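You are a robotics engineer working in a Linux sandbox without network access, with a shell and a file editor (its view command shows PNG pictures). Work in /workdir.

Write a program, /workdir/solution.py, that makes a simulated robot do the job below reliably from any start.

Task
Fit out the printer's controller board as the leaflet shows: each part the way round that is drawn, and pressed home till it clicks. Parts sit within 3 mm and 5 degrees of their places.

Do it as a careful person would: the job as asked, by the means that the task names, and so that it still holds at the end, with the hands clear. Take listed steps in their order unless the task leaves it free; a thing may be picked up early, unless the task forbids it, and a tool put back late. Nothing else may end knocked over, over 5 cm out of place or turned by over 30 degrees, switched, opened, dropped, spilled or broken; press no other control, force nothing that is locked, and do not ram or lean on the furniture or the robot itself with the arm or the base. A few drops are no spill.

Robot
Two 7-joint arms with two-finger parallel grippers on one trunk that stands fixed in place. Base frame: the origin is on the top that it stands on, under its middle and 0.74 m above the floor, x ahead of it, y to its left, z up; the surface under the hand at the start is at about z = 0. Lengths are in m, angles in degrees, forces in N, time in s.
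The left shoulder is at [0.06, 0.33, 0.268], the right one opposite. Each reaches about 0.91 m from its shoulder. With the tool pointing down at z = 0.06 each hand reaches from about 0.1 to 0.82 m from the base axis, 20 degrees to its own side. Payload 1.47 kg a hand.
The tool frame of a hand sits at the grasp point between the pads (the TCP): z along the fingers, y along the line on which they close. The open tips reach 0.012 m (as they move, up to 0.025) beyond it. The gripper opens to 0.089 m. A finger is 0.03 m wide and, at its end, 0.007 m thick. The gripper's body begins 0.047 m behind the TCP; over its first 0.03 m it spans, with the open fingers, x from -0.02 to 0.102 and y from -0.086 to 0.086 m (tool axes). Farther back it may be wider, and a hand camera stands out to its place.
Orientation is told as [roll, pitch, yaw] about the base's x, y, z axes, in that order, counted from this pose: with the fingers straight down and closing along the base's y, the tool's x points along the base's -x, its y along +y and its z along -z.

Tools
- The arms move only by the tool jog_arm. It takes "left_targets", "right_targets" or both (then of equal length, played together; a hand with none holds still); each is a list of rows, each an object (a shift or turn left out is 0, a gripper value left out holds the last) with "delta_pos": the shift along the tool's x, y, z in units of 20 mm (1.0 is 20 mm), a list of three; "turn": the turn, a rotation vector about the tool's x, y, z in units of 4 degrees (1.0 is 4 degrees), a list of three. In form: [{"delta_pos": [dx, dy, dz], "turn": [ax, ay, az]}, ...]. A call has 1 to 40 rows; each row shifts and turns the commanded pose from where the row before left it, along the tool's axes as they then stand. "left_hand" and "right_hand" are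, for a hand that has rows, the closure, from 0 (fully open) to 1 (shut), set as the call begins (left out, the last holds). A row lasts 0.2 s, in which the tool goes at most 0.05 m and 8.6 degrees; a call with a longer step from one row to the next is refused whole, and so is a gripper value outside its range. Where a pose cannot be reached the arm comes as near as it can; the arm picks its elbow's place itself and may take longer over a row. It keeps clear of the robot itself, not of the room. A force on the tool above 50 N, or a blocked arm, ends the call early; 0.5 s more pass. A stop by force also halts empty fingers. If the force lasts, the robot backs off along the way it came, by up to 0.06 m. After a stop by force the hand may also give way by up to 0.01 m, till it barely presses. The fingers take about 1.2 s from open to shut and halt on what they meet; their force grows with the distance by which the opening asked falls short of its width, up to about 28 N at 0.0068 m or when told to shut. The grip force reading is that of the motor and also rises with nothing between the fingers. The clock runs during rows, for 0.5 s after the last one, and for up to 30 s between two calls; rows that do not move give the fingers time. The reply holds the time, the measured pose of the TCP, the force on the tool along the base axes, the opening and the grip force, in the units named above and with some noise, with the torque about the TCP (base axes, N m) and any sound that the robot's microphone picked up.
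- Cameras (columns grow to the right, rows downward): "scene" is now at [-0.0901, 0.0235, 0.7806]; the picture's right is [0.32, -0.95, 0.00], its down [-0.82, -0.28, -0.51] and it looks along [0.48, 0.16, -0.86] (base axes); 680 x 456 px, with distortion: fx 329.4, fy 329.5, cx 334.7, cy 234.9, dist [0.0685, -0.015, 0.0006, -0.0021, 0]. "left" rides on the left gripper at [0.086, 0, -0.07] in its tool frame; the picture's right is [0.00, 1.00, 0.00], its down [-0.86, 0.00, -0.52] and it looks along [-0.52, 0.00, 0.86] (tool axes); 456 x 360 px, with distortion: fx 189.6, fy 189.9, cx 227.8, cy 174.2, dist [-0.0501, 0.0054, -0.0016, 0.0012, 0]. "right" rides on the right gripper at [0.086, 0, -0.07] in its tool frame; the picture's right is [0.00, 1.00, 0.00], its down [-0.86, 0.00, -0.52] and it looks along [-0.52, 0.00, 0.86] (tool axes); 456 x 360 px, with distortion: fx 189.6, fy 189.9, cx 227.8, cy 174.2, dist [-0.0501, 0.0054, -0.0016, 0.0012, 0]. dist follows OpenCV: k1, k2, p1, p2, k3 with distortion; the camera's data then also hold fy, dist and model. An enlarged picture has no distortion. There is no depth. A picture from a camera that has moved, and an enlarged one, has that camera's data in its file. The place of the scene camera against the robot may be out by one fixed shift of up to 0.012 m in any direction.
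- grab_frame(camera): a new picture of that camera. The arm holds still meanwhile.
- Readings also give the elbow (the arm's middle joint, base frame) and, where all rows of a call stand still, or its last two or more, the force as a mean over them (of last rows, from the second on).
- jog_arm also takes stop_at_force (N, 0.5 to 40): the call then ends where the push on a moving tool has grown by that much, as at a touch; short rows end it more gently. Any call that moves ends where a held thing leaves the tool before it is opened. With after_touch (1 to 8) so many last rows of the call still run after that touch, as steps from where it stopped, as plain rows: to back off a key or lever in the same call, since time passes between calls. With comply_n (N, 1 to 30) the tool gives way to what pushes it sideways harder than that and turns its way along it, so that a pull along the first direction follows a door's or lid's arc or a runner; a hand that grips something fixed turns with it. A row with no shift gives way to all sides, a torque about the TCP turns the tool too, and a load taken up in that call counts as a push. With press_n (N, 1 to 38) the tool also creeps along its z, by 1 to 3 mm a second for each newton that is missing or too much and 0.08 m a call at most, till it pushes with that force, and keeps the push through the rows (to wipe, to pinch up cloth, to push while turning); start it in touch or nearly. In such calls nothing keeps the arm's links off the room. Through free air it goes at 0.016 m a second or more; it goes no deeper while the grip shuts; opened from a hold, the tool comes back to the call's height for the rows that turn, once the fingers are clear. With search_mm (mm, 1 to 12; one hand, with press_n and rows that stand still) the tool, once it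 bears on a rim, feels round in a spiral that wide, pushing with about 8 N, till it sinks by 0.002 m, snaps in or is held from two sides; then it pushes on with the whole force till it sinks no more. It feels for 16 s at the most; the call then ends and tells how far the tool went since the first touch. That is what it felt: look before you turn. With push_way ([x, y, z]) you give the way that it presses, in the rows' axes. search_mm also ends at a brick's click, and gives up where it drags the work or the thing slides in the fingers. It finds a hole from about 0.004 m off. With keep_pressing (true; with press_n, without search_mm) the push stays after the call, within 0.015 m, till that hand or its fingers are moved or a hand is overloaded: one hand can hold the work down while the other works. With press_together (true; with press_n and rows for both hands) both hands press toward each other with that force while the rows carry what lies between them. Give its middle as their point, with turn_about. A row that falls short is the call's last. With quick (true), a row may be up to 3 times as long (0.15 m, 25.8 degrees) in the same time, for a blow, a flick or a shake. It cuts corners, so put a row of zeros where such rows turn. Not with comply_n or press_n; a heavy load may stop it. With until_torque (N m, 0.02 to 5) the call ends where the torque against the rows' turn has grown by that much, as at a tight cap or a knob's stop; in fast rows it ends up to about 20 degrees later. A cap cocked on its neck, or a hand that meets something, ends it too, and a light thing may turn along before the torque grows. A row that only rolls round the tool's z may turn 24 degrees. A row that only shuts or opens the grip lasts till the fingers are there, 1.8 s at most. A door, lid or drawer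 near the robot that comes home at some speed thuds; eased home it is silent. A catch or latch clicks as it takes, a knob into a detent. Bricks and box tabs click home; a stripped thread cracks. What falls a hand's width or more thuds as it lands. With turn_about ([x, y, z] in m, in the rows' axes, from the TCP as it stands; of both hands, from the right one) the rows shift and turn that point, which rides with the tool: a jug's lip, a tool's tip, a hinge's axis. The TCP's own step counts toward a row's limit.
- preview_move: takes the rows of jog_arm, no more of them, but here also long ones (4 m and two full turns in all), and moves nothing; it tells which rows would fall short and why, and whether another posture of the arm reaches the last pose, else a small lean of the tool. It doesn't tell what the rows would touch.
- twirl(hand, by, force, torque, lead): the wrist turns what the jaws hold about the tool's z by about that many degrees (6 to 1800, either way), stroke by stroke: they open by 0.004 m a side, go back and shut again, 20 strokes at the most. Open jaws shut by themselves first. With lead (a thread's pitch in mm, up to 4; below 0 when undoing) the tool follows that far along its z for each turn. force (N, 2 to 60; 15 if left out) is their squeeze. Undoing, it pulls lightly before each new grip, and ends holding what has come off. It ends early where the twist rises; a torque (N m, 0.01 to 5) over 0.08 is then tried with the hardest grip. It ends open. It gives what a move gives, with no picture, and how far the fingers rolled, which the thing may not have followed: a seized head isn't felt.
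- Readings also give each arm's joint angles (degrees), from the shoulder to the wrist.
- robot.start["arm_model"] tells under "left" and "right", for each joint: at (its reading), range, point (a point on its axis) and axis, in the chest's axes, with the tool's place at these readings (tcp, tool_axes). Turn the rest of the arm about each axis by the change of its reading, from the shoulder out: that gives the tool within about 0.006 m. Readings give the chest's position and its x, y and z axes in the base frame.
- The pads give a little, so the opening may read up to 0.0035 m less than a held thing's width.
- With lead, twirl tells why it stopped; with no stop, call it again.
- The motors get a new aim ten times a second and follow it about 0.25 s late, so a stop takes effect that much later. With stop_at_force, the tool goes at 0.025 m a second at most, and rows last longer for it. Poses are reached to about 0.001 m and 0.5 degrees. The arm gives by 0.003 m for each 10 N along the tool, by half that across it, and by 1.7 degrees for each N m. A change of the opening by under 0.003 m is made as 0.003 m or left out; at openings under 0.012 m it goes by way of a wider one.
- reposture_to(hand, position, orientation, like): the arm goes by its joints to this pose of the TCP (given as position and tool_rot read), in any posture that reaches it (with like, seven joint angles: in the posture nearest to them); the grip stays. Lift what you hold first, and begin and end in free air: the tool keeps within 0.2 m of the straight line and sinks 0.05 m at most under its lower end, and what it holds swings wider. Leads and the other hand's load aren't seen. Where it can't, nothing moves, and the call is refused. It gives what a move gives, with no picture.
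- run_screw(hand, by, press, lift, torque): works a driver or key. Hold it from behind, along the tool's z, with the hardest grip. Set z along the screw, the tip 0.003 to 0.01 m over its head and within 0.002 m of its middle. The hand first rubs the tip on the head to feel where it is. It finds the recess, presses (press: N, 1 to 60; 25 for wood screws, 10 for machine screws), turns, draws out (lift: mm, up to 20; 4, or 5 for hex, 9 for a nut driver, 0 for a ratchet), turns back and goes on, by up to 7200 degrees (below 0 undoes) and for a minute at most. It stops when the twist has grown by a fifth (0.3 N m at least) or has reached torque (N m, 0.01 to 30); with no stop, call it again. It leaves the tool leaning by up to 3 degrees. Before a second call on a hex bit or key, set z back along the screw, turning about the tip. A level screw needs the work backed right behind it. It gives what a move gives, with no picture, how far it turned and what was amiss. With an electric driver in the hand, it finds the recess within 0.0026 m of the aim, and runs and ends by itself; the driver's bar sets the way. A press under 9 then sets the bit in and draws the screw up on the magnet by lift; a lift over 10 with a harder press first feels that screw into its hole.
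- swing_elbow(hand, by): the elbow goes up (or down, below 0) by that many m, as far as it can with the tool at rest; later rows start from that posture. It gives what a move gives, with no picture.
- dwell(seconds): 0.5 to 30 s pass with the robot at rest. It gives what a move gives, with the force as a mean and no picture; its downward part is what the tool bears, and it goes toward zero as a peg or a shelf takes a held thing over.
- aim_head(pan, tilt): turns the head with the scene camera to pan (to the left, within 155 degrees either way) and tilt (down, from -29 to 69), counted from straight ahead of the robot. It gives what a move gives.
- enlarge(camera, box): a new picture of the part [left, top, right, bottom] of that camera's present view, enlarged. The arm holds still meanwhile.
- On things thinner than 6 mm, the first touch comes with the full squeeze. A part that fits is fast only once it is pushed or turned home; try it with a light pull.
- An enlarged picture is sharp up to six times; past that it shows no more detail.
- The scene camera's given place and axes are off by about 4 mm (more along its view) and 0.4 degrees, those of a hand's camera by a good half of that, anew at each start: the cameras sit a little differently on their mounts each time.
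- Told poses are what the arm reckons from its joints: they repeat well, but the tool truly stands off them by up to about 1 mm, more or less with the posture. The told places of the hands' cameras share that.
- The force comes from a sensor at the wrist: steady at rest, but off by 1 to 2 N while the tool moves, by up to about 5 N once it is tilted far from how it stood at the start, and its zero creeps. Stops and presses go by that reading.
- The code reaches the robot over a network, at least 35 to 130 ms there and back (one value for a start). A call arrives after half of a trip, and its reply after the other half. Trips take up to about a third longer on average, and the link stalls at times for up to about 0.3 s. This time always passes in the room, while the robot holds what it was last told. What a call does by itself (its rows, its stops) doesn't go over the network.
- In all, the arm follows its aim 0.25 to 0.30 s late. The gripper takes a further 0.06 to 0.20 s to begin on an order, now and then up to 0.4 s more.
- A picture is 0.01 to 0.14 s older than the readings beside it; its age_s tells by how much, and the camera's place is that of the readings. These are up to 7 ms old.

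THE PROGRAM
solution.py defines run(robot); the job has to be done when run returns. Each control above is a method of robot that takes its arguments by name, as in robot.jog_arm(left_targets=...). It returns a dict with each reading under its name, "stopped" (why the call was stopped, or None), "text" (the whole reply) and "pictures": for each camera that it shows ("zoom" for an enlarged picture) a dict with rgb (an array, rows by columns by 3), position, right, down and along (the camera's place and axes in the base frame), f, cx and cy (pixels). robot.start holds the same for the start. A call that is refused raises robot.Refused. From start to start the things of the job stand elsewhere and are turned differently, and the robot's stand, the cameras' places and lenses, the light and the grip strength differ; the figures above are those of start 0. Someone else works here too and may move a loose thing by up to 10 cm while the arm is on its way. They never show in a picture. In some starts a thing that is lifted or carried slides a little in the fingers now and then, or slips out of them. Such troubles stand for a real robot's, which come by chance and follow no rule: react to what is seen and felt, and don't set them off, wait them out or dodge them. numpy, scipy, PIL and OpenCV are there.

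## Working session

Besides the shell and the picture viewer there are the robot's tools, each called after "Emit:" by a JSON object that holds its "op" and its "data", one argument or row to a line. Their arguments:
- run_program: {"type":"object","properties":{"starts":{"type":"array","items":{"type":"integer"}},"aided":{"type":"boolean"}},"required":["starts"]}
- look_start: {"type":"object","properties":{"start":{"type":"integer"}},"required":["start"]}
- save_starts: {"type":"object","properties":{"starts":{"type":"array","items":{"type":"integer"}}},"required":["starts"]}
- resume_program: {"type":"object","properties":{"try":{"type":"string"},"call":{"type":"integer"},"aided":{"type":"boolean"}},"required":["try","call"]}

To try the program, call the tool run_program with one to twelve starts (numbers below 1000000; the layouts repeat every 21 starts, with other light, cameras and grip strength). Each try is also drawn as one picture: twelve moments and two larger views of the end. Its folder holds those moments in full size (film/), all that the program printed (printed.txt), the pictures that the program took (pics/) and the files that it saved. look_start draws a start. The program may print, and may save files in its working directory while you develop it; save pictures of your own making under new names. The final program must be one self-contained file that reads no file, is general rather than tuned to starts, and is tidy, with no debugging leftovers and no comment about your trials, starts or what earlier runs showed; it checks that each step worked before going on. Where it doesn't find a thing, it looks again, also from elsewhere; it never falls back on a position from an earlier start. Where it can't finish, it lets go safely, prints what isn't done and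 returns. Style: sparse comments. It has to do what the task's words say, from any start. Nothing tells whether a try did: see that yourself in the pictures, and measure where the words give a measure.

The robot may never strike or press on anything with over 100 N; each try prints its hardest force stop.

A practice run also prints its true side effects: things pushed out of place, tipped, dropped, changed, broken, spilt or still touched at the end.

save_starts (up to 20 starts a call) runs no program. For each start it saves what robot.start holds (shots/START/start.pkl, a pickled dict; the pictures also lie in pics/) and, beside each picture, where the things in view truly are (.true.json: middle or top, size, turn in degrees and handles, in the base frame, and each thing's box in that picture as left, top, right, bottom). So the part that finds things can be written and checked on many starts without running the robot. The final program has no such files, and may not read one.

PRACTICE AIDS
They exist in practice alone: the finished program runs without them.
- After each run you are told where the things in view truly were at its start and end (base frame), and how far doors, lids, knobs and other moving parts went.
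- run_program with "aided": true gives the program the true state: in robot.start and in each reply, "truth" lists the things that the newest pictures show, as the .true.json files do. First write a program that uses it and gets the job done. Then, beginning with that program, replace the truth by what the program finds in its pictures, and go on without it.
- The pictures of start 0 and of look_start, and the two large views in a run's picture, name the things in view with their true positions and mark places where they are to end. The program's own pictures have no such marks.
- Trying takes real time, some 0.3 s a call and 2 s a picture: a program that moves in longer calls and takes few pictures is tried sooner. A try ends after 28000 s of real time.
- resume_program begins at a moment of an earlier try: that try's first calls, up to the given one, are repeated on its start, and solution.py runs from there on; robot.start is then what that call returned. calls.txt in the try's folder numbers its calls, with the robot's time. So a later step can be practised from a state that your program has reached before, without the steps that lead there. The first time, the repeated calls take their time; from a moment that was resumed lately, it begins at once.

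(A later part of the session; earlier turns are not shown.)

```bash
cd /workdir && cat src/k_skills.py src/l_main.py
```

```text
# ---------------------------------------------------------------- handling

def depth(thing, grip):
    """How far a thing reaches in between the fingers."""
    inmost = apply(grip.held, corners(thing.shape.lo, thing.shape.hi))[:, 2].min()
    return min(tip_reach(grip.width) - inmost, 0.03)


def shut(arm, thing, grip):
    """Closes the fingers on a thing and makes sure that they have it; one that lay astray may be had anyhow."""
    arm.grip(grip.width - 0.0033 if thin(thing) else 0)
    note('shut', arm.hand, thing.kind.name, arm.width * 1000, 'for', grip.width * 1000, 'F', arm.reading('grip_force'), arm.force, diff(thing.T @ inv(grip.held), arm.T))  #D
    anyhow = thing.astray and not thing.kind.large
    if not arm.squeezes or not (arm.width > 1.2 * MM if anyhow else -min(0.004, grip.width / 2) < arm.width - grip.width < 0.002):
        raise Trouble(f'the fingers did not close on the {thing.kind.name}')
    thing.rebase(arm)
    thing.own[1, 3] += (apply(grip.held, thing.shape.middle) - apply(thing.own, thing.shape.middle))[1]
    arm.holds_at, thing.misses, thing.proven = arm.width, 0, True
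    arm.rig.last_seen.pop(thing.kind, None)


def lift(arm):
    """Lifts the load, aslant if something overhangs it, and by feel if it may be caught."""
    thing, space = arm.load, arm.space()
    pts = apply(thing.own, thing.shape.rough.edges[:, :3])
    balls = np.vstack([hand_balls(arm.width), np.c_[pts, np.zeros(len(pts))]])
    ways = sorted(disc_of_shifts(0.6, 0.3) + Z, key=norm)
    way = next((way for way in ways if space.room(place(shifted(arm.T, spaced(0.012, 0.1, 0.007)[:, None] * way), balls)).min() > MM), Z)
    top = shifted(arm.T, 0.1 * way)
    if (thing.astray or norm(way) > 1) and arm.feel(shifted(arm.T, 0.04 * way), 0.004, 7):
        raise arm.rig.lose(thing, 'is caught')
    arm.toward(top, step=0.02)


def pick(way, thing, first):
    """Takes up a loose thing; the hand is over it, and first is a picture from there."""
    arm, grip, kind = way.arm, way.grip, thing.kind
    over = backed(thing.T @ inv(grip.held), 0.105)
    if gap(arm.T, over) > 0.008:
        arm.go(over, tolerance=4, still=0)
    arm.go(backed(thing.T @ inv(grip.held), depth(thing, grip) + 0.008 + 0.006 * thing.astray), width=way.opening)
    pics = [first, arm.look(thing.middle, thing.shape.radius + 0.008)]
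    keep('pick ' + thing.kind.name, pics[1], tool=arm.T, T0=thing.T, first=bare(first))  #D
    if thing.base:
        thing.T = shake_in(pics[1], thing, 2.5)
    lean = 0.7 if thing.lies_flat else 3
    found = sharpen(pics, thing, doubt((3, 3, 1.5 if thing.level is None else 0.6), (lean, lean, 5)))
    if found < (0.25 if thing.astray else 0.4):
        raise Trouble(f'the {kind.name} has moved')
    thing.proven |= found > 0.55
    target = thing.T @ inv(grip.held)
    touch = thing.lies_flat and lowest(target, grip.width) < thing.level + 0.0015
    if arm.feel(backed(target, 0.002 * touch), 0.004, 5):
        note('met', diff(target, arm.T), depth(thing, grip) * 1000)  #D
        if not thing.astray or gap(arm.T, target) > depth(thing, grip) - 0.002:
            raise Trouble('the fingers met something')
        target, touch = backed(arm.T, 0.0005), False
    elif touch and arm.feel(shifted(target, -0.003 * Z), 0.0008, 3):
        ground = lowest(arm.T, arm.width) - thing.level
        note('touch', diff(target, arm.T), ground * 1000, arm.force, v=2)  #D
        if ground > 0.0025:
            raise Trouble('the fingers met something')
        target, thing.T = shifted(target, ground * Z), shifted(thing.T, ground * Z)
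    if not thin(thing) and (touch or gap(arm.T, target) > 1.3 * MM):
        arm.go(target)
    shut(arm, thing, grip)
    lift(arm)
    check_load(arm)


def drag(rig, thing):
    """Slides a thing into the open with the shut finger tips."""
    found = (thing.astray or rig.troubles > 3) and not thing.kind.large and not thing.base and dragging(rig, thing)
    if not found:
        raise Trouble(f'there is no way to take up a {thing.kind.name}')
    (arm, path, q), believed = found, thing.T
    note('drag', thing.kind.name, thing.middle * 1000, diff(path[0], path[-1]))  #D
    arm.travel(q)
    arm.grip(OPEN)
    look_around(arm, thing)
    if gap(believed, thing.T) > 0.004:
        return
    arm.go(backed(path[0], 0.012), width=0)
    if not arm.feel(backed(path[0], -0.004), 0.001, 3) or gap(arm.T, path[0]) > 0.004:
        raise rig.lose(thing, 'is not under the finger tips')
    note('on', diff(path[0], arm.T), arm.force)  #D
    arm.jog(between(path[0], path[-1], np.linspace(0, 1, 21)[1:]) @ inv(path[0]) @ arm.aim, press_n=5)
    note('dragged', diff(path[-1], arm.T), arm.force)  #D
    thing.T = path[-1] @ inv(path[0]) @ thing.T
    arm.back_off(0.1)


def fetch(rig, plan):
    """Has a close look at a loose part, and takes it up if the plan for it still holds."""
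    kind = plan.kind
    if missing(rig, kind):
        search(rig, kind)
    loose = [thing for thing in rig.all(kind) if thing.base is not rig.board]
    for thing in loose:
        thing.settle()
        if thing.misses > (0 if thing.astray else 1):
            raise rig.lose(thing.base or thing, 'has to be looked at anew')
    loose = [thing for thing in loose if thing.astray] or loose
    if kind is CARD and loose[0].base and loose[0].vague:
        read_card(rig, loose[0])
    thing, way = plan.pick(sorted(loose, key=lambda thing: (thing.misses, thing.vague, norm(thing.middle - rig.board.middle))))
    if not way:
        return drag(rig, thing)
    note('way', kind.name, thing.middle * 1000, way.arm.hand, 'open', way.opening * 1000, way.grip.width * 1000, 'tilt', np.degrees(np.arccos(-(thing.T @ inv(way.grip.held))[2, 2].clip(-1, 1))))  #D
    arm, believed, vague = way.arm, thing.T, thing.vague
    arm.travel(way.q)
    first = look_around(arm, thing)
    path = np.array([backed(thing.T @ inv(way.grip.held), by) for by in (0.105, 0.05, 0)])
    way = reach(arm, thing, way.grip)
    if way and gap(arm.T, path[0]) < 0.04 and angle(arm.T, path[0]) < 20 and arm.space(thing).along(arm.q, path, way.opening) is not None:
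        thing.misses += 1
        pick(way, thing, first)
    elif gap(believed, thing.T) < 0.002 and angle(believed, thing.T) < 3:
        arm.barred.append(arm.q)
        raise Trouble(f'the {kind.name} can not be taken up from here')
    elif not vague and gap(believed, thing.T) > 0.008:
        thing.misses += 1


def hand_over(giver, q, way):
    """Passes the part to the other hand, which takes it by its top."""
    thing, taker, grip = giver.load, way.arm, way.grip
    giver.travel(q)
    if check_load(giver):
        return
    taker.travel(way.q)
    thing.misses += 1
    first = taker.look(thing.middle, thing.shape.radius + 0.012)
    keep('meet ' + thing.kind.name, first, tool=taker.T, T0=thing.T)  #D
    seen = Thing(thing.kind, shake_in(first, thing, 6), level=None)
    spread = doubt((1.5, 1.5, 1.5), (1.5, 1.5, 1.5))
    sharpen([first.of(thing)], seen, spread)
    taker.go(backed(seen.T @ inv(grip.held), depth(seen, grip) + 0.007), width=way.opening)
    pic = taker.look(seen.middle, seen.shape.radius + 0.008)
    keep('take ' + thing.kind.name, pic, tool=taker.T, T0=seen.T)  #D
    if sharpen([first.of(thing), pic.of(thing)], seen, spread) < 0.3:
        raise Trouble(f'the {thing.kind.name} is not where the other hand should have it')
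    note('meet', diff(thing.T, seen.T), v=2)  #D
    target = seen.T @ inv(grip.held)
    if taker.feel(target, 0.003, 4):
        raise Trouble('the hands met')
    if gap(taker.T, target) > 1.3 * MM:
        taker.go(target)
    thing.T = seen.T
    shut(taker, thing, grip)
    giver.grip(giver.width + 0.008)
    giver.back_off(0.09)
    check_load(taker)


def put_down(arm, plan, onward=True):
    """Lays the load on a free place on the table."""
    thing, kind = arm.load, arm.load.kind
    found = onward and plan.lay_by(arm, thing, arm.hold) or plan.lay_by(arm, thing, arm.hold, False)
    if not found:
        raise Trouble(f'there is no place to lay the {kind.name} down')
    rest, there, way = found
    note('lay', kind.name, there[:3, 3] * 1000, 'up', there[2, :3], 'tool', (there @ inv(thing.own))[2, 2])  #D
    tool = there @ inv(thing.own)
    arm.travel(way.q)
    check_load(arm)
    low = min(lowest(tool, arm.width), apply(tool @ thing.own, thing.shape.edges[:, :3])[:, 2].min())
    arm.go(shifted(tool, ((0.025 if thing.astray else 0.008) - low) * Z), tolerance=3)
    arm.feel(shifted(tool, (-0.006 - low) * Z), 0.001, 3)
    thing.base, thing.own, thing.level, thing.misses = None, rest, 0.0, 0
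    arm.grip(way.opening)
    arm.back_off(0.1)


# ---------------------------------------------------------------- fitting

def push(arm, forces, zero, sink, rocking=None):
    """Pushes straight down, harder step by step, till a click is heard or the tool has sunk so far; returns how far it sank.

    rocking is a frame about which the tool tips to and fro at each step, which frees a part that is wedged.
    """
    clicks, start = arm.rig.clicks, arm.T[2, 3]
    for force, rock in itertools.product(forces, range(1 + (rocking is not None))):
        stopped = arm.rock(rocking, 2) if rock else arm.bear(force, zero)
        note('rock' if rock else 'push', force, arm.force - zero, (arm.T[2, 3] - start) * 1000, arm.rig.clicks - clicks, v=2)  #D
        if stopped or arm.rig.clicks > clicks or start - arm.T[2, 3] > sink:
            break
    return start - arm.T[2, 3]


def lower(arm, by, zero):
    """Lowers the load by so much at most, giving way to the side, till it bears firmly or clicks."""
    clicks, floor = arm.rig.clicks, arm.T[2, 3] - by
    for _ in range(6):
        touched = arm.feel(shifted(arm.aim, (floor - arm.aim[2, 3]) * Z), 0.0008, 7)
        note('lower', touched, (arm.T[2, 3] - floor) * 1000, arm.force - zero, v=2)  #D
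        if not touched or arm.rig.clicks > clicks or push(arm, (9, 12), zero, 0.0015) < 0.0009 or arm.rig.clicks > clicks:
            return


def press_home(arm, thing):
    """Presses on a part that stands in its seat with the shut fingers; returns whether it clicked or is felt to be home."""
    kind, clicks = thing.kind, arm.rig.clicks
    top = 0.0075 if kind is BRIDGE else kind.shape.hi[2]
    turns = thing.T @ pose(rot(2, np.arange(0, 360, 90)) @ DOWN, (top + tip_reach(0)) * Z)
    home = turns[angle(turns, arm.T).argmin()]
    for attempt in range(3):
        arm.go(backed(home, kind.travel + 0.003))
        arm.grip(0)
        zero = arm.force
        touched = arm.feel(backed(home, -0.002), 0.0008, 3)
        proud = arm.T[2, 3] - home[2, 3]
        note('proud', kind.name, proud * 1000, touched, diff(home, arm.T))  #D
        if not touched or proud > kind.travel - 0.0005:
            return False
        if attempt:
            proud -= push(arm, (12, 20, 28, 36), zero, proud + 0.0015, shifted(thing.T, (top + proud) * Z))
        if arm.rig.clicks == clicks:
            proud -= push(arm, (15, 23, 30, 36, 41, 45, 48, 51)[3 * bool(attempt):], zero, proud + 0.0025)
        note('pressed', kind.name, proud * 1000, arm.rig.clicks - clicks)  #D
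        arm.relax()
        if arm.rig.clicks > clicks:
            return True
    return abs(proud) < 0.0012


class Fitting:
    """The fitting of the part that an arm holds into the seat at T."""

    def __init__(self, arm, T):
        self.arm, self.thing, self.kind, self.board = arm, arm.load, arm.load.kind, arm.rig.board
        self.seat = inv(self.board.T) @ T
        self.clicks, self.zero = arm.rig.clicks, None

    @property
    def rim(self):
        return self.board.T @ shifted(self.seat, self.kind.travel * Z)

    @property
    def height(self):
        """How far the part's foot is above the rim."""
        return (self.thing.T - self.rim)[2, 3]

    @property
    def clicked(self):
        return self.arm.rig.clicks > self.clicks

    def over(self, height, aside=np.zeros(3)):
        """The pose of the tool that holds the part so high over the rim, and so far aside in the board's axes."""
        return shifted(self.rim, self.board.T[:3, :3] @ (aside + height * Z)) @ inv(self.thing.own)

    def close_up(self):
        pic = self.arm.look(apply(self.rim, 0.01 * Z), self.kind.shape.radius + 0.018)
        keep('seat ' + self.kind.name, pic, T0=self.board.T, tool=self.arm.T, held=self.thing.own, seat=self.seat)  #D
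        return pic

    def fit_board(self, pics, spread):
        pics[-1].blockers[self.thing] = self.thing.shape, self.thing.T
        if sharpen(pics, self.board, spread) < 0.35 and not self.kind.large:
            raise Trouble('the board is not where it was')

    def land(self, wide):
        """Sets the foot on the rim, beside the seat: that gives the depth, which one camera can't tell closely.

        Returns False if the part has moved in the fingers.
        """
        arm, thing, beside = self.arm, self.thing, self.kind.beside
        leeway = 0.004 * (thing.misses > 1)
        arm.go(self.over(0.009 + leeway, beside), still=2)
        self.zero, close = arm.force, self.close_up()
        if check_load(arm, close):
            return False
        self.fit_board([wide, close], doubt((1, 1, 0.7), (0.15, 0.15, 0.5)))
        arm.go(self.over(0.007 + leeway, beside))
        if not arm.feel(self.over(-0.004 - leeway, beside), 0.0006, 2.5) or self.height > 0.0055 + leeway:
            raise Trouble(f'the {self.kind.name} does not land on the rim of its seat')
        note('rim', self.kind.name, arm.hand, self.height * 1000)  #D
        sight = thing.middle - close.eye
        thing.T = shifted(thing.T, -self.height * sight / sight[2])
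        return True

    def enter(self, nudge):
        """Lines the part up with its seat and pushes it in as far as the fingers' hold allows; returns whether it stands."""
        arm, thing, kind = self.arm, self.thing, self.kind
        close = self.close_up()
        sharpen([close], thing, doubt((1, 0.5, 0.05), (1, 2, 1), arm.T[:3, :3]))
        self.fit_board([close], doubt((1, 1, 0), (0, 0, 0.15)))
        aside = nudge * unit((inv(self.board.T) @ arm.T)[:3, 0] * (1, 1, 0))
        arm.jog([shifted(arm.aim, (0.002 - self.height) * Z), self.over(0.002, aside)])
        note('aim', diff(self.over(0.002, aside), arm.T), v=2)  #D
        lower(arm, kind.travel + 0.004, self.zero)
        note('lowered', kind.name, self.height * 1000, 'of', kind.travel * 1000, diff(self.over(self.height), arm.T), arm.force - self.zero, arm.rig.clicks - self.clicks)  #D
        for _ in range(3):
            if not self.clicked and kind is not PILLAR and self.height < -0.6 * MM:
                if self.height > -3 * MM:
                    push(arm, (15, 18, 21, 24), self.zero, self.height + 3.3 * MM, self.rim)
                else:
                    push(arm, (17,), self.zero, 1)
            arm.relax()
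            if self.clicked:
                return True
            check_load(arm)
            note('in', kind.name, self.height * 1000, diff(self.board.T @ self.seat, thing.T))  #D
            if not -2.5 * MM < self.height < -0.6 * MM:
                break
        enough = 3 * MM - kind.travel if kind is PILLAR else -1.7 * MM
        return -3 * MM - kind.travel < self.height < enough and thing.T[2, 2] > (0.9995 if kind.large else 0.99)

    def let_go(self):
        """Leaves the part in its seat, and presses it home unless it has clicked or needs no pressing."""
        arm, thing = self.arm, self.thing
        inmost, standing = depth(thing, arm.hold), thing.T
        thing.base, thing.own = self.board, self.seat
        try:
            arm.grip(arm.width + 0.005)
            if not self.clicked and self.kind is not PILLAR:
                arm.back_off(inmost + 0.005)
                if not press_home(arm, thing):
                    raise Trouble(f'the {self.kind.name} does not click home')
        except Trouble:
            thing.base, thing.own, thing.level, thing.misses = None, standing, None, 0
            raise
        finally:
            arm.back_off(0.08)


def peek(arm):
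    """Shifts a wide load across the board, so that the hand's camera sees past it."""
    for by in (0.07, -0.12):
        path = shifted(arm.T, np.linspace(0, by, 4)[:, None] * arm.rig.board.T[:3, 1])
        space = arm.space(other=arm.other.q)
        if space.room(place(path, arm.balls())).min() > 0.01 and space.along(arm.q, path, arm.width) is not None:
            return arm.toward(path[-1])


def insert(arm, T, q):
    """Sets the load into its seat, which is at T, and presses it home."""
    fitting, thing, kind = Fitting(arm, T), arm.load, arm.load.kind
    arm.travel(q)
    above, slid = arm.T, check_load(arm)
    if kind.large:
        peek(arm)
    wide = find_board(arm, arm.rig.board.middle if kind.large else T[:3, 3])
    if slid or gap(above, fitting.over(0.07)) > 0.025 or angle(above, fitting.over(0)) > 10:
        return
    if kind.large:
        arm.toward(above, still=0)
    thing.misses += 1
    if not fitting.land(wide):
        return arm.back_off(0.062)
    if not any(fitting.enter(nudge * MM) for nudge in (0, 0.9, -0.9)):
        arm.toward(shifted(arm.T, (0.005 - min(fitting.height, 0)) * Z), step=0.004)
        raise Trouble(f'the {kind.name} does not go in')
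    fitting.let_go()
    show('fitted', [(arm.look(thing.middle, kind.shape.radius + 0.01).of(thing), thing.shape, thing.T)])  #D
    note('FITTED', kind.name, [(t['name'], t['centre'], t['yaw'], t['tilt']) for t in _D['truth'] if norm(np.array(t['centre']) - thing.middle) < 0.012], thing.middle * 1000, heading(thing.T))  #D


# ---------------------------------------------------------------- the job

def get_ready(rig):
    """Lifts the hands, calibrates their cameras and finds the things."""
    rows = {f'{arm.hand}_targets': [{'delta_pos': [0, 0, (arm.T[2, 3] - 0.4) / 0.08]}] * 4 for arm in rig.arms}
    rig.call('jog_arm', **rows)
    for arm in rig.arms:
        arm.aim = arm.T
        arm.calibrate()
    for view in ((10, 56), (30, 50), (-15, 50)):
        if missing(rig, BOARD) or missing(rig, LEAFLET):
            survey(rig, *view)
    if missing(rig, BOARD):
        raise Trouble('the board is not to be seen')


def withdraw(rig):
    """Takes the hands out of close quarters after something went wrong."""
    for arm in sorted(rig.arms, key=lambda arm: bool(arm.load)):
        try:
            if not arm.load and arm.width > MM and arm.squeezes:
                arm.grip(arm.width + 0.008)
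            hand, mate = (place(one.T, one.balls()) for one in (arm, arm.other))
            room = min(apart(hand, mate), arm.space().room(hand) - 0.02)
            if room < 0.02 or room < 0.08 and arm.space().hand_room(backed(arm.T, 0.08), arm.width) > room + 0.02:
                arm.back_off(0.08)
        except Trouble as trouble:
            note('while withdrawing', trouble)  #D
            continue


def advance(rig, plan):
    """Takes the next step toward having a part on the plan's seat."""
    arm = next((arm for arm in rig.arms if arm.load), None)
    if not arm:
        return fetch(rig, plan)
    if arm.load.misses < 3 and (plan.kind.large or not arm.load.astray):
        ways = list(seatings(arm, plan.kind, plan.seat, arm.hold))
        if ways:
            return insert(arm, *min(ways, key=lambda way: effort(arm, way[1]) + rig.jitter()))
        ways = list(itertools.islice(meeting(arm, arm.load, arm.hold, plan.takes(arm.other)), 10))
        if ways:
            return hand_over(arm, *min(ways, key=lambda way: effort(arm, way[0]) + effort(arm.other, way[1].q) + 2 * way[1].grip.cost))
    return put_down(arm, plan)


def fitted(rig, kind):
    return sum(thing.kind is kind for thing in rig.on_board())


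def fill(rig, kind, seat):
    """Gets one more part of this kind home, on that seat."""
    count = fitted(rig, kind)
    rig.count_troubles(0)
    note('==', kind.name, count, 'real', int(time.time() - _D['t0']))  #D
    for _ in range(50):
        try:
            advance(rig, Plan(rig, kind, seat))
        except Trouble as trouble:
            note('TROUBLE', trouble)  #D
            rig.count_troubles(rig.troubles + trouble.weight)
            withdraw(rig)
            if rig.troubles > 16:
                raise trouble
        if fitted(rig, kind) > count:
            return
    raise Trouble(f'no {kind.name} could be fitted')


def finish(rig):
    """Lays down whatever is still held, and takes the hands away."""
    for arm in sorted(rig.arms, key=lambda arm: not arm.load):
        for _ in range(3):
            try:
                if arm.load:
                    put_down(arm, Plan(rig, arm.load.kind, None), onward=False)
                arm.park()
                break
            except Trouble:
                withdraw(rig)


def run(robot):
    rig = Rig(robot)
    try:
        get_ready(rig)
        for kind in STEPS:
            for seat in kind.seats:
                fill(rig, kind, seat)
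    except Trouble as trouble:
        print(f'Stopped: {trouble}.')
    finish(rig)
    left = [f'{kind.count - fitted(rig, kind)} {kind.name}' for kind in STEPS if fitted(rig, kind) < kind.count]
    print(f'Not fitted: {", ".join(left)}.' if left else 'All parts are fitted.')
```

```bash
cd /workdir && cat ed.py fk.sh build.py && cat x12.py && cat t10.py && ls *.py | tr '\n' ' '
```

```text
def sub(f,a,b,n=1):
    f='/workdir/src/'+f; s=open(f).read(); assert s.count(a)>=1,(f,a); assert n==0 or s.count(a)==n,(f,a,s.count(a)); open(f,'w').write(s.replace(a,b))
def cut(f,a,b,new):
    f='/workdir/src/'+f; s=open(f).read(); i=s.index(a); j=s.index(b,i+1) if b else len(s); open(f,'w').write(s[:i]+new+s[j:])
#!/bin/sh
echo "$@" | tr ' ' '\n' | OMP_NUM_THREADS=1 xargs -P2 -I{} sh -c 'python fake.py {} 2>&1 | tail -4'
import glob,sys,re
src=''.join(open(f).read() for f in sorted(glob.glob('/workdir/src/*.py')))
dev=open('/workdir/devhead.py').read()
open('/workdir/core.py','w').write(src+dev)
if len(sys.argv)>1:
    if sys.argv[1]=='final':
        out=''.join(l for l in src.splitlines(True) if not l.rstrip().endswith('#D'))
    else:
        out=src+dev+''.join(open(f).read() for f in sys.argv[1:] if f!='dev')
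    open('/workdir/solution.py','w').write(out)


_advance, _dropped = advance, set()
def advance(rig, plan):
    arm = next((a for a in rig.arms if a.load), None)
    if not arm or plan.kind in _dropped or arm.load.astray:
        return _advance(rig, plan)
    _dropped.add(plan.kind)
    rng, thing = rig.rng, arm.load
    for _ in range(200):
        p = apply(rig.board.T, (rng.uniform(-0.09, 0.09), rng.uniform(-0.05, 0.05), rng.uniform(0.125, 0.2)))
        lean = rng.normal(0, 20, 3) * (1, 1, 0)
        R = Rotation.from_rotvec(lean, degrees=True).as_matrix() @ rot(2, rng.uniform(0, 360)) @ DOWN
        if plan.kind.large:
            p = p + (*rng.uniform(-0.1, 0.1, 2), 0.03)
            R = R @ rot(0, rng.choice((-1, 1)) * rng.uniform(60, 120))
        way = rot(2, rng.uniform(0, 360))[:, 0] * rng.uniform(0, 0.03)
        path = [pose(R, p - way), pose(R, p + way)]
        space = arm.space()
        qs = space.stance(path, arm.q, 0.03) if space.room(place(np.array(path), arm.balls())).min() > 0.025 else None
        if qs is not None: break
    else:
        return
    arm.travel(qs[0])
    trouble = rig.lose(thing, 'was dropped for the test')
    arm.move(path[1], step=0.015, width=min(arm.width + 0.04, OPEN))
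    arm.jog(still=8)
    raise trouble


def run(robot):
    import traceback
    rig = Rig(robot)
    rng = rig.rng = np.random.default_rng(int(abs(robot.start['left_position'][0]) * 1e5) + 1)
    kinds = [CARD if rng.random() < 0.6 else RADIO, rng.choice([DRIVER, NARROW, WIDE, RELAY, PILLAR]), FUSE, BRIDGE]
    try:
        get_ready(rig)
        for kind in (kind for kind in STEPS if kind in kinds):
            try: fill(rig, kind, kind.seats[0])
            except Trouble as e:
                note('GIVEUP', e); finish(rig)
        finish(rig)
    except Exception:
        note('CRASH', traceback.format_exc())
    note('END real', int(time.time() - _D['t0']))
from dv import *
import sys,os
C=np.array([0.4,0.05,0])
for s in map(int,sys.argv[1:]):
    os.environ['LOG']=f'tmp/log{s}.txt'; open(f'tmp/log{s}.txt','w')
    pic=overview(s); rig=FakeRig(); t=time.time()
    f=f'tmp/big{s}.pkl'
    if os.path.exists(f):
        rig.things=[Thing(KINDS[n],T) for n,T in pickle.load(open(f,'rb'))]
        pic.blockers.update({t:(t.shape,t.T) for t in rig.things if t.kind.large})
    spot(rig,pic,C,0.65)
    pickle.dump([(t.kind.name,t.T) for t in rig.things if t.kind.large or t.kind is CARD],open(f,'wb'))
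    pickle.dump([(t.kind.name,t.T) for t in rig.things],open(f'tmp/world{s}.pkl','wb'))
    tr=truth(s); out=[]; ok=[]
    for th in rig.things:
        if th.kind in (LEAFLET,HOLDER,BRIDGE): continue
        c=[(norm((th.middle-x['centre'])[:2]),i) for i,x in enumerate(tr) if x['name']==th.kind.name]
        if c and min(c)[0]<0.022: tr.pop(min(c)[1]); ok.append((getattr(th,'mark',9),th.kind.name))
        else: out.append(f"FALSE {th.kind.name} {getattr(th,'mark',0):.2f} {th.middle[:2].round(2)}")
    print(s,f'{time.time()-t:.0f}s',*[l.split()[-4][:5] for l in open(f'tmp/log{s}.txt').read().replace('[ ','[').splitlines() if 'sweep' in l],'low',*[f'{n[:4]}{m:.2f}' for m,n in sorted(ok)[:3]],*out,*[f"MISS {x['name']} {x['centre'][:2]}" for x in tr],flush=True)
ba.py ba2.py build.py core.py devhead.py dv.py ed.py fake.py kin.py lg.py lib0.py mosaic.py rect.py showtrue.py sk.py solution.py st.py st2.py st3.py survey.py t1.py t10.py t11.py t12.py t13.py t14.py t15.py t16.py t17.py t18.py t19.py t2.py t20.py t21.py t22.py t23.py t24.py t25.py t26.py t27.py t28.py t3.py t30.py t31.py t4.py t40.py t41.py t42.py t43.py t44.py t45.py t46.py t5.py t50.py t51.py t52.py t53.py t6.py t60.py t61.py t62.py t63.py t64.py t7.py t70.py t71.py t72.py t73.py t74.py t75.py t76.py t8.py t9.py vs.py x1.py x10.py x11.py x12.py x13.py x14.py x15.py x16.py x2.py x3.py x4.py x5.py x7.py x8.py x9.py 
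```

```bash
cd /workdir && cat t71.py t74.py t76.py; cat dv.py; sed -n 1,200p fk.py 2>/dev/null | head -150
```

```text
from dv import *
ims=[]
for f in ['k0303_held_card','k0305_held_card','k0308_held_card','k0311_seat_card','k0317_held_card','k0318_seat_card']:
    pic,d=unkeep(f'runs/032_start7/{f}.pkl')
    T=d['tool']@d['held']
    ims.append(core.sketch(pic,[(CARD.shape,T)],half=0.028,size=400,text=f))
    print(f,core.diff(np.eye(4),d['held']).round(1))
sheet(ims,'tmp/o.jpg',3)
from dv import *
import sys
ims=[]
fs=sorted(glob.glob('runs/032_start11/k03[89]*examine*'))[:2]
ps=[unkeep(f) for f in fs]; pics=[p for p,_ in ps]; d=ps[0][1]
mark,T=gauge(pics,CARD,apply(d['T0'],CARD.shape.middle)*(1,1,0)+d['level']*Z)
print(mark)
for pic in pics:
    shape=CARD.bulk
    view = pic.window(apply(T, shape.middle), shape.radius + 3 * shape.step, 0.3 * shape.step)
    pts, layer, weight = samples(view, shape, T)
    clear, edge, marks = weight * view.shows(pts), layer >= len(COLOURS), read(view, pts, layer)[0]
    print('seen',clear.sum()/weight.sum(),'edges',marks[edge]@clear[edge]/clear[edge].sum(),{COLOURS[l]:round(float(marks[layer==l].mean()),2) for l in set(layer[~edge])})
    ims.append(core.sketch(pic,[(shape,T)],None,0.04,450))
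sheet(ims,'tmp/o.jpg',2)
from dv import *
pic,d=unkeep('runs/032_start0/k0763_examine_fuse.pkl'); pic2,_=unkeep('runs/032_start0/k0767_examine_fuse.pkl')
B=[T for s,T in pic.blockers.values() if s is BOARD.shape][0]
ims=[]
for p in (pic,pic2):
    g=grid(np.arange(-5,-30,-0.06),np.arange(0,36,0.06),[0])[:,[1,0,2]]*MM+(0,0,DECK+0.002)
    uv=np.float32(p.project(apply(B,g))).reshape(-1,600,2)
    ims.append(cv2.remap(p.rgb[...,::-1].copy(),uv,None,cv2.INTER_LINEAR))
sheet(ims,'tmp/o.jpg',2)
from core import *
import pickle,time
core_quiet=1
def mk(p):
    R=Rotation.from_matrix(np.array([p['right'],p['down'],p['along']]).T).as_matrix()
    return Picture(np.ascontiguousarray(p['rgb']),p['f'],(p['cx'],p['cy']),pose(R,p['position']),{},np.zeros((0,4)))
def draw(pic,items,centre=None,half=0.022,size=330,text=None):
    if centre is None: centre=apply(items[0][1],items[0][0].middle)
    c=pic.project(centre); k=size/(2*half/pic.pixel(centre))
    M=np.array([[k,0,size/2-k*c[0]],[0,k,size/2-k*c[1]]])
    im=cv2.warpAffine(np.ascontiguousarray(pic.rgb[...,::-1]),M,(size,size),flags=cv2.INTER_CUBIC)
    for sh,T in items:
        pts,uv,n,l=pic.outline(sh,T); ok=pic.shows(pts)
        for p in uv[ok]*k+M[:,2]: cv2.circle(im,tuple(np.round(p*16).astype(int)),12,(255,0,255),-1,cv2.LINE_AA,4)
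    if text: cv2.putText(im,text,(3,14),0,0.45,(0,255,255),1,cv2.LINE_AA)
    return im
def sheet(ims,name,cols=4):
    ims=list(ims)
    while len(ims)%cols: ims.append(np.zeros_like(ims[0]))
    cv2.imwrite(name,np.vstack([np.hstack(ims[i:i+cols]) for i in range(0,len(ims),cols)]),[1,90])
def survey(s):
    o=pickle.load(open(f'runs/012_start{s}/o.pkl','rb'))
    seen={}
    for r in o:
        for t in r['truth']: seen[(t['name'],tuple(t['centre']))]=t
    pic=stitch([mk(r['pictures']['zoom']) for r in o[1:10]])
    pic.balls=np.vstack([np.array(FOOT+MAST[:4])*MM]+[b for h in HANDS for b in (column_balls(h),arm_balls(h,np.array([-105,0,0,105,0,75,0.])))])
    return pic,list(seen.values())
KINDS={k.name:k for k in STEPS+[BOARD,HOLDER,LEAFLET]}
NM={'motor driver':'driver','blue fuse':'fuse','yellow relay':'relay','radio module':'radio','memory card':'card','controller board':'board'}
import glob,json,core
def unkeep(f):
    d=pickle.load(open(f,'rb'))
    bl={i:((getattr(getattr(core,n),'shape',BARE_HOLDER) if isinstance(n,str) else fingers(n)),T) for i,(n,T) in enumerate(d['blockers'])}
    return Picture(cv2.imdecode(d['rgb'],1),d['f'],d['centre'],d['T'],bl,d['balls']),d
def truth(s):
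    th={}
    for f in glob.glob(f'shots/{s%21}/pics/*.true.json'):
        for t in json.load(open(f))['things']: th[(t['name'],tuple(t['centre']))]=dict(t,name=NM.get(t['name'],t['name']))
    return list(th.values())
def overview(s):
    f=sorted(glob.glob(f'runs/*_start{s}/k*_overview.pkl'))
    return unkeep(f[-1])[0] if f else survey(s)[0]
class FakeRig(Rig):
    def __init__(self): self.things=[]; self.phantoms=[]; self.last_seen={}

class FakeRobot:
    def __init__(self,s): self.start=pickle.load(open(f'shots/{s%21}/start.pkl','rb'))
def world(s):
    rig=Rig(FakeRobot(s)); rig.things=[Thing(KINDS[n],T) for n,T in pickle.load(open(f'tmp/world{s}.pkl','rb'))]
    tr=truth(s); off=[x for x in tr if x['name']=='board'][0]['centre']-rig.all(BOARD)[0].middle
    pic=overview(s); pic.blockers={t:(t.shape,t.T) for t in rig.things}; rig.bare=bare_places(rig,pic)
    for t in rig.things:
        t.T=shifted(t.T,off*(1,1,0)); r=min(t.kind.rests+[CARD_SLOT]*(t.kind is CARD),key=lambda r:norm(r[2,:3]-t.T[2,:3])); t.T[2,3]=r[2,3]
    for x in tr:
        K=KINDS.get(x['name'])
        if K and missing(rig,K) and not any(norm((t.middle-x['centre'])[:2])<0.025 for t in rig.things): rig.things.append(Thing(K,flat(*x['centre'][:2],x['yaw'])@K.usual[0]))
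    for a in rig.arms: setq(a,PARK)
    return rig
def setq(a,q):
    T=forward(a.hand,q); a.rig.read.update({a.hand+'_joint angles':q,a.hand+'_position':T[:3,3],a.hand+'_tool_rot':Rotation.from_matrix(T[:3,:3]@DOWN).as_euler('xyz',degrees=True),a.hand+'_width':0.03})
import os
if 'SHOW' not in os.environ: core.show=core.keep=lambda *a,**k:None
os.environ.setdefault('LOG','tmp/dv.log')
```

```bash
cd /workdir && grep -h "lowered card\|lowered fan" runs/03[0-2]*/log.txt | cut -c1-110 | awk '{print}' | head -50; grep -h -A4 " drag " runs/0[23]*/log.txt | cut -c1-150 | head -40
```

```text
373s c215 lowered card -7.90 of 12.30 [-0.0 -0.2 -0.0 0.0 -0.0 -0.1] [-1.3 -0.5 10.1] 0
264s c138 lowered card -10.20 of 12.30 [-1.0 0.1 0.0 0.3 -0.0 0.3] [2.6 -2.0 5.5] 0
574s c268 lowered card -8.30 of 12.30 [-0.5 -0.2 -0.0 -0.0 -0.3 -0.2] [1.5 1.4 9.0] 0
625s c381 lowered card -10.10 of 12.30 [-0.4 -0.1 -0.0 0.0 -0.0 0.1] [2.3 -0.6 6.8] 0
813s c444 lowered card -12.10 of 12.30 [0.6 0.3 0.0 -0.1 0.2 -0.1] [1.2 2.5 6.8] 1
900s c532 lowered card -11.40 of 12.30 [-0.6 0.0 -0.0 -0.0 0.1 -0.1] [1.3 -0.6 7.7] 1
1893s c1148 lowered fan bridge -9.00 of 10.30 [0.4 0.5 0.0 0.0 -0.2 -0.0] [-0.7 -0.5 11.6] 0
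694s c419 lowered card -8.60 of 12.30 [-0.0 0.2 -0.0 -0.1 0.2 -0.1] [0.5 0.5 7.0] 0
1325s c836 lowered fan bridge -8.80 of 10.30 [-0.1 -0.6 -0.0 0.3 0.1 0.2] [1.8 1.4 9.7] 0
867s c509 lowered card -7.90 of 12.30 [0.1 -0.4 -0.0 0.0 0.3 0.2] [1.2 0.9 9.1] 0
1479s c916 lowered fan bridge -9.00 of 10.30 [-0.3 -0.3 0.0 0.2 -0.1 0.1] [-0.7 0.0 11.5] 0
555s c344 lowered card -8.20 of 12.30 [-0.0 -0.3 -0.0 0.0 0.1 0.2] [0.5 -0.8 7.9] 0
1536s c969 lowered fan bridge -8.70 of 10.30 [-0.1 0.5 -0.0 -0.4 0.0 -0.0] [-1.2 -1.0 4.9] 0
515s c329 lowered card -7.90 of 12.30 [0.4 -0.1 -0.0 -0.0 -0.1 0.2] [0.5 -0.6 10.9] 0
1195s c777 lowered fan bridge -9.00 of 10.30 [-0.2 -0.1 0.0 0.1 -0.4 -0.0] [0.1 -0.2 12.1] 0
615s c369 lowered card -7.90 of 12.30 [-0.5 0.1 -0.0 0.1 -0.2 0.1] [0.7 -1.5 11.1] 0
1258s c782 lowered fan bridge -8.70 of 10.30 [0.6 -0.2 -0.0 -0.1 -0.0 0.1] [-0.3 0.9 13.1] 0
524s c341 lowered card -7.20 of 12.30 [0.1 -0.4 -0.0 0.1 0.2 0.0] [0.2 0.4 10.2] 0
1121s c747 lowered fan bridge -9.10 of 10.30 [-0.4 0.0 -0.0 -0.0 -0.7 0.2] [-0.3 0.7 12.6] 0
494s c315 lowered card -0.49 of 12.30 [0.3 0.2 0.0 -0.3 0.0 0.2] [-0.5 -0.3 10.7] 0
502s c322 lowered card -0.71 of 12.30 [0.7 0.1 -0.0 -0.0 0.3 0.1] [-0.4 -0.7 10.8] 0
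1236s c692 lowered card -0.50 of 12.30 [0.2 -0.4 0.0 -0.1 0.5 -0.1] [0.5 0.3 12.0] 0
1244s c699 lowered card -0.32 of 12.30 [1.0 -0.3 0.0 0.1 0.1 -0.0] [0.5 0.5 12.1] 0
1256s c708 lowered card -8.44 of 12.30 [-1.4 -0.4 -0.0 0.0 -0.3 0.1] [1.3 0.1 11.3] 0
2063s c1220 lowered fan bridge -8.50 of 10.30 [-0.0 0.2 0.0 0.3 -0.0 -0.0] [-1.9 0.4 12.4] 0
455s c298 lowered card -9.80 of 12.30 [0.1 -0.0 -0.0 0.0 -0.2 0.0] [2.2 -1.2 7.4] 0
549s c343 lowered card -8.30 of 12.30 [0.3 -0.3 -0.0 0.2 -0.1 -0.0] [1.1 0.5 8.5] 0
2063s c1103 lowered fan bridge -8.70 of 10.30 [-0.1 -0.2 0.0 -0.5 0.2 0.2] [-0.1 -0.4 11.6] 0
421s c185 drag fuse [447.1 479.8 43.6] [-2.9 -15.0 0.0 0.0 0.0 -15.0]
    . 429s c186 rep l [-103.0 -35.2 73.9 132.3 37.9 64.5 144.0] off 1.43 [440.4 478.0 176.4]
    . 430s c188 again board [1.56] 0.79 [-0.4 1.1 -0.5 -0.0 0.0 -0.1]
    . 430s c188 fit board 0.81 [-0.2 -0.2 -0.1 -0.0 -0.0 0.0]
    . 430s c189 again fuse [1.68, 1.69] 1.00 [0.1 1.0 0.4 -0.3 0.0 -0.0]
--
1290s c684 drag card [436.5 403.7 42.5] [-12.9 21.5 0.0 0.0 0.0 30.0]
    . 1297s c685 rep l [-15.2 -9.7 1.9 134.9 0.9 52.7 46.9] off 2.76 [460.9 422.9 187.0]
    . 1299s c686 rep l [-16.8 -11.2 5.8 138.4 1.4 52.8 -12.0] off 4.14 [443.5 403.7 173.1]
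    . 1300s c688 again board [1.24] 0.75 [-0.6 -0.4 -0.4 0.0 -0.0 0.1]
    . 1300s c688 fit board 0.79 [0.2 -0.1 0.0 0.0 0.0 0.0]
--
1313s c693 drag card [425.1 385.4 42.5] [-14.7 8.5 0.0 0.0 0.0 -30.0]
    . 1316s c694 rep l [56.2 -31.8 -60.2 140.7 -31.7 60.6 -148.0] off 1.00 [425.1 385.4 173.1]
    . 1318s c696 again board [1.04] 0.51 [0.4 1.2 -0.6 -0.1 -0.0 -0.1]
    . 1318s c696 fit board 0.75 [-0.2 -0.3 -0.1 0.0 -0.0 0.0]
    . 1318s c697 again card [1.31, 1.34] 0.98 [-0.3 -0.3 -4.1 -0.1 -4.4 0.0]
--
1801s c1055 drag fuse [387.5 155.5 2.2] [8.2 6.7 0.0 0.0 0.0 -15.0]
    . 1806s c1056 rep r [-15.3 10.0 61.0 81.8 -22.8 106.6 86.4] off 0.65 [449.5 -109.5 398.3]
    . 1808s c1057 rep r [20.0 -12.0 0.0 40.0 0.0 150.0 85.4] off 3.40 [217.3 -272.8 660.3]
    . 1811s c1058 rep l [25.8 -11.0 -1.5 92.3 -0.5 97.7 -24.1] off 1.26 [428.4 167.3 448.9]
    . 1813s c1059 rep l [31.9 -9.7 -3.5 144.0 -0.8 45.7 -16.0] off 2.24 [392.4 150.6 135.0]
```

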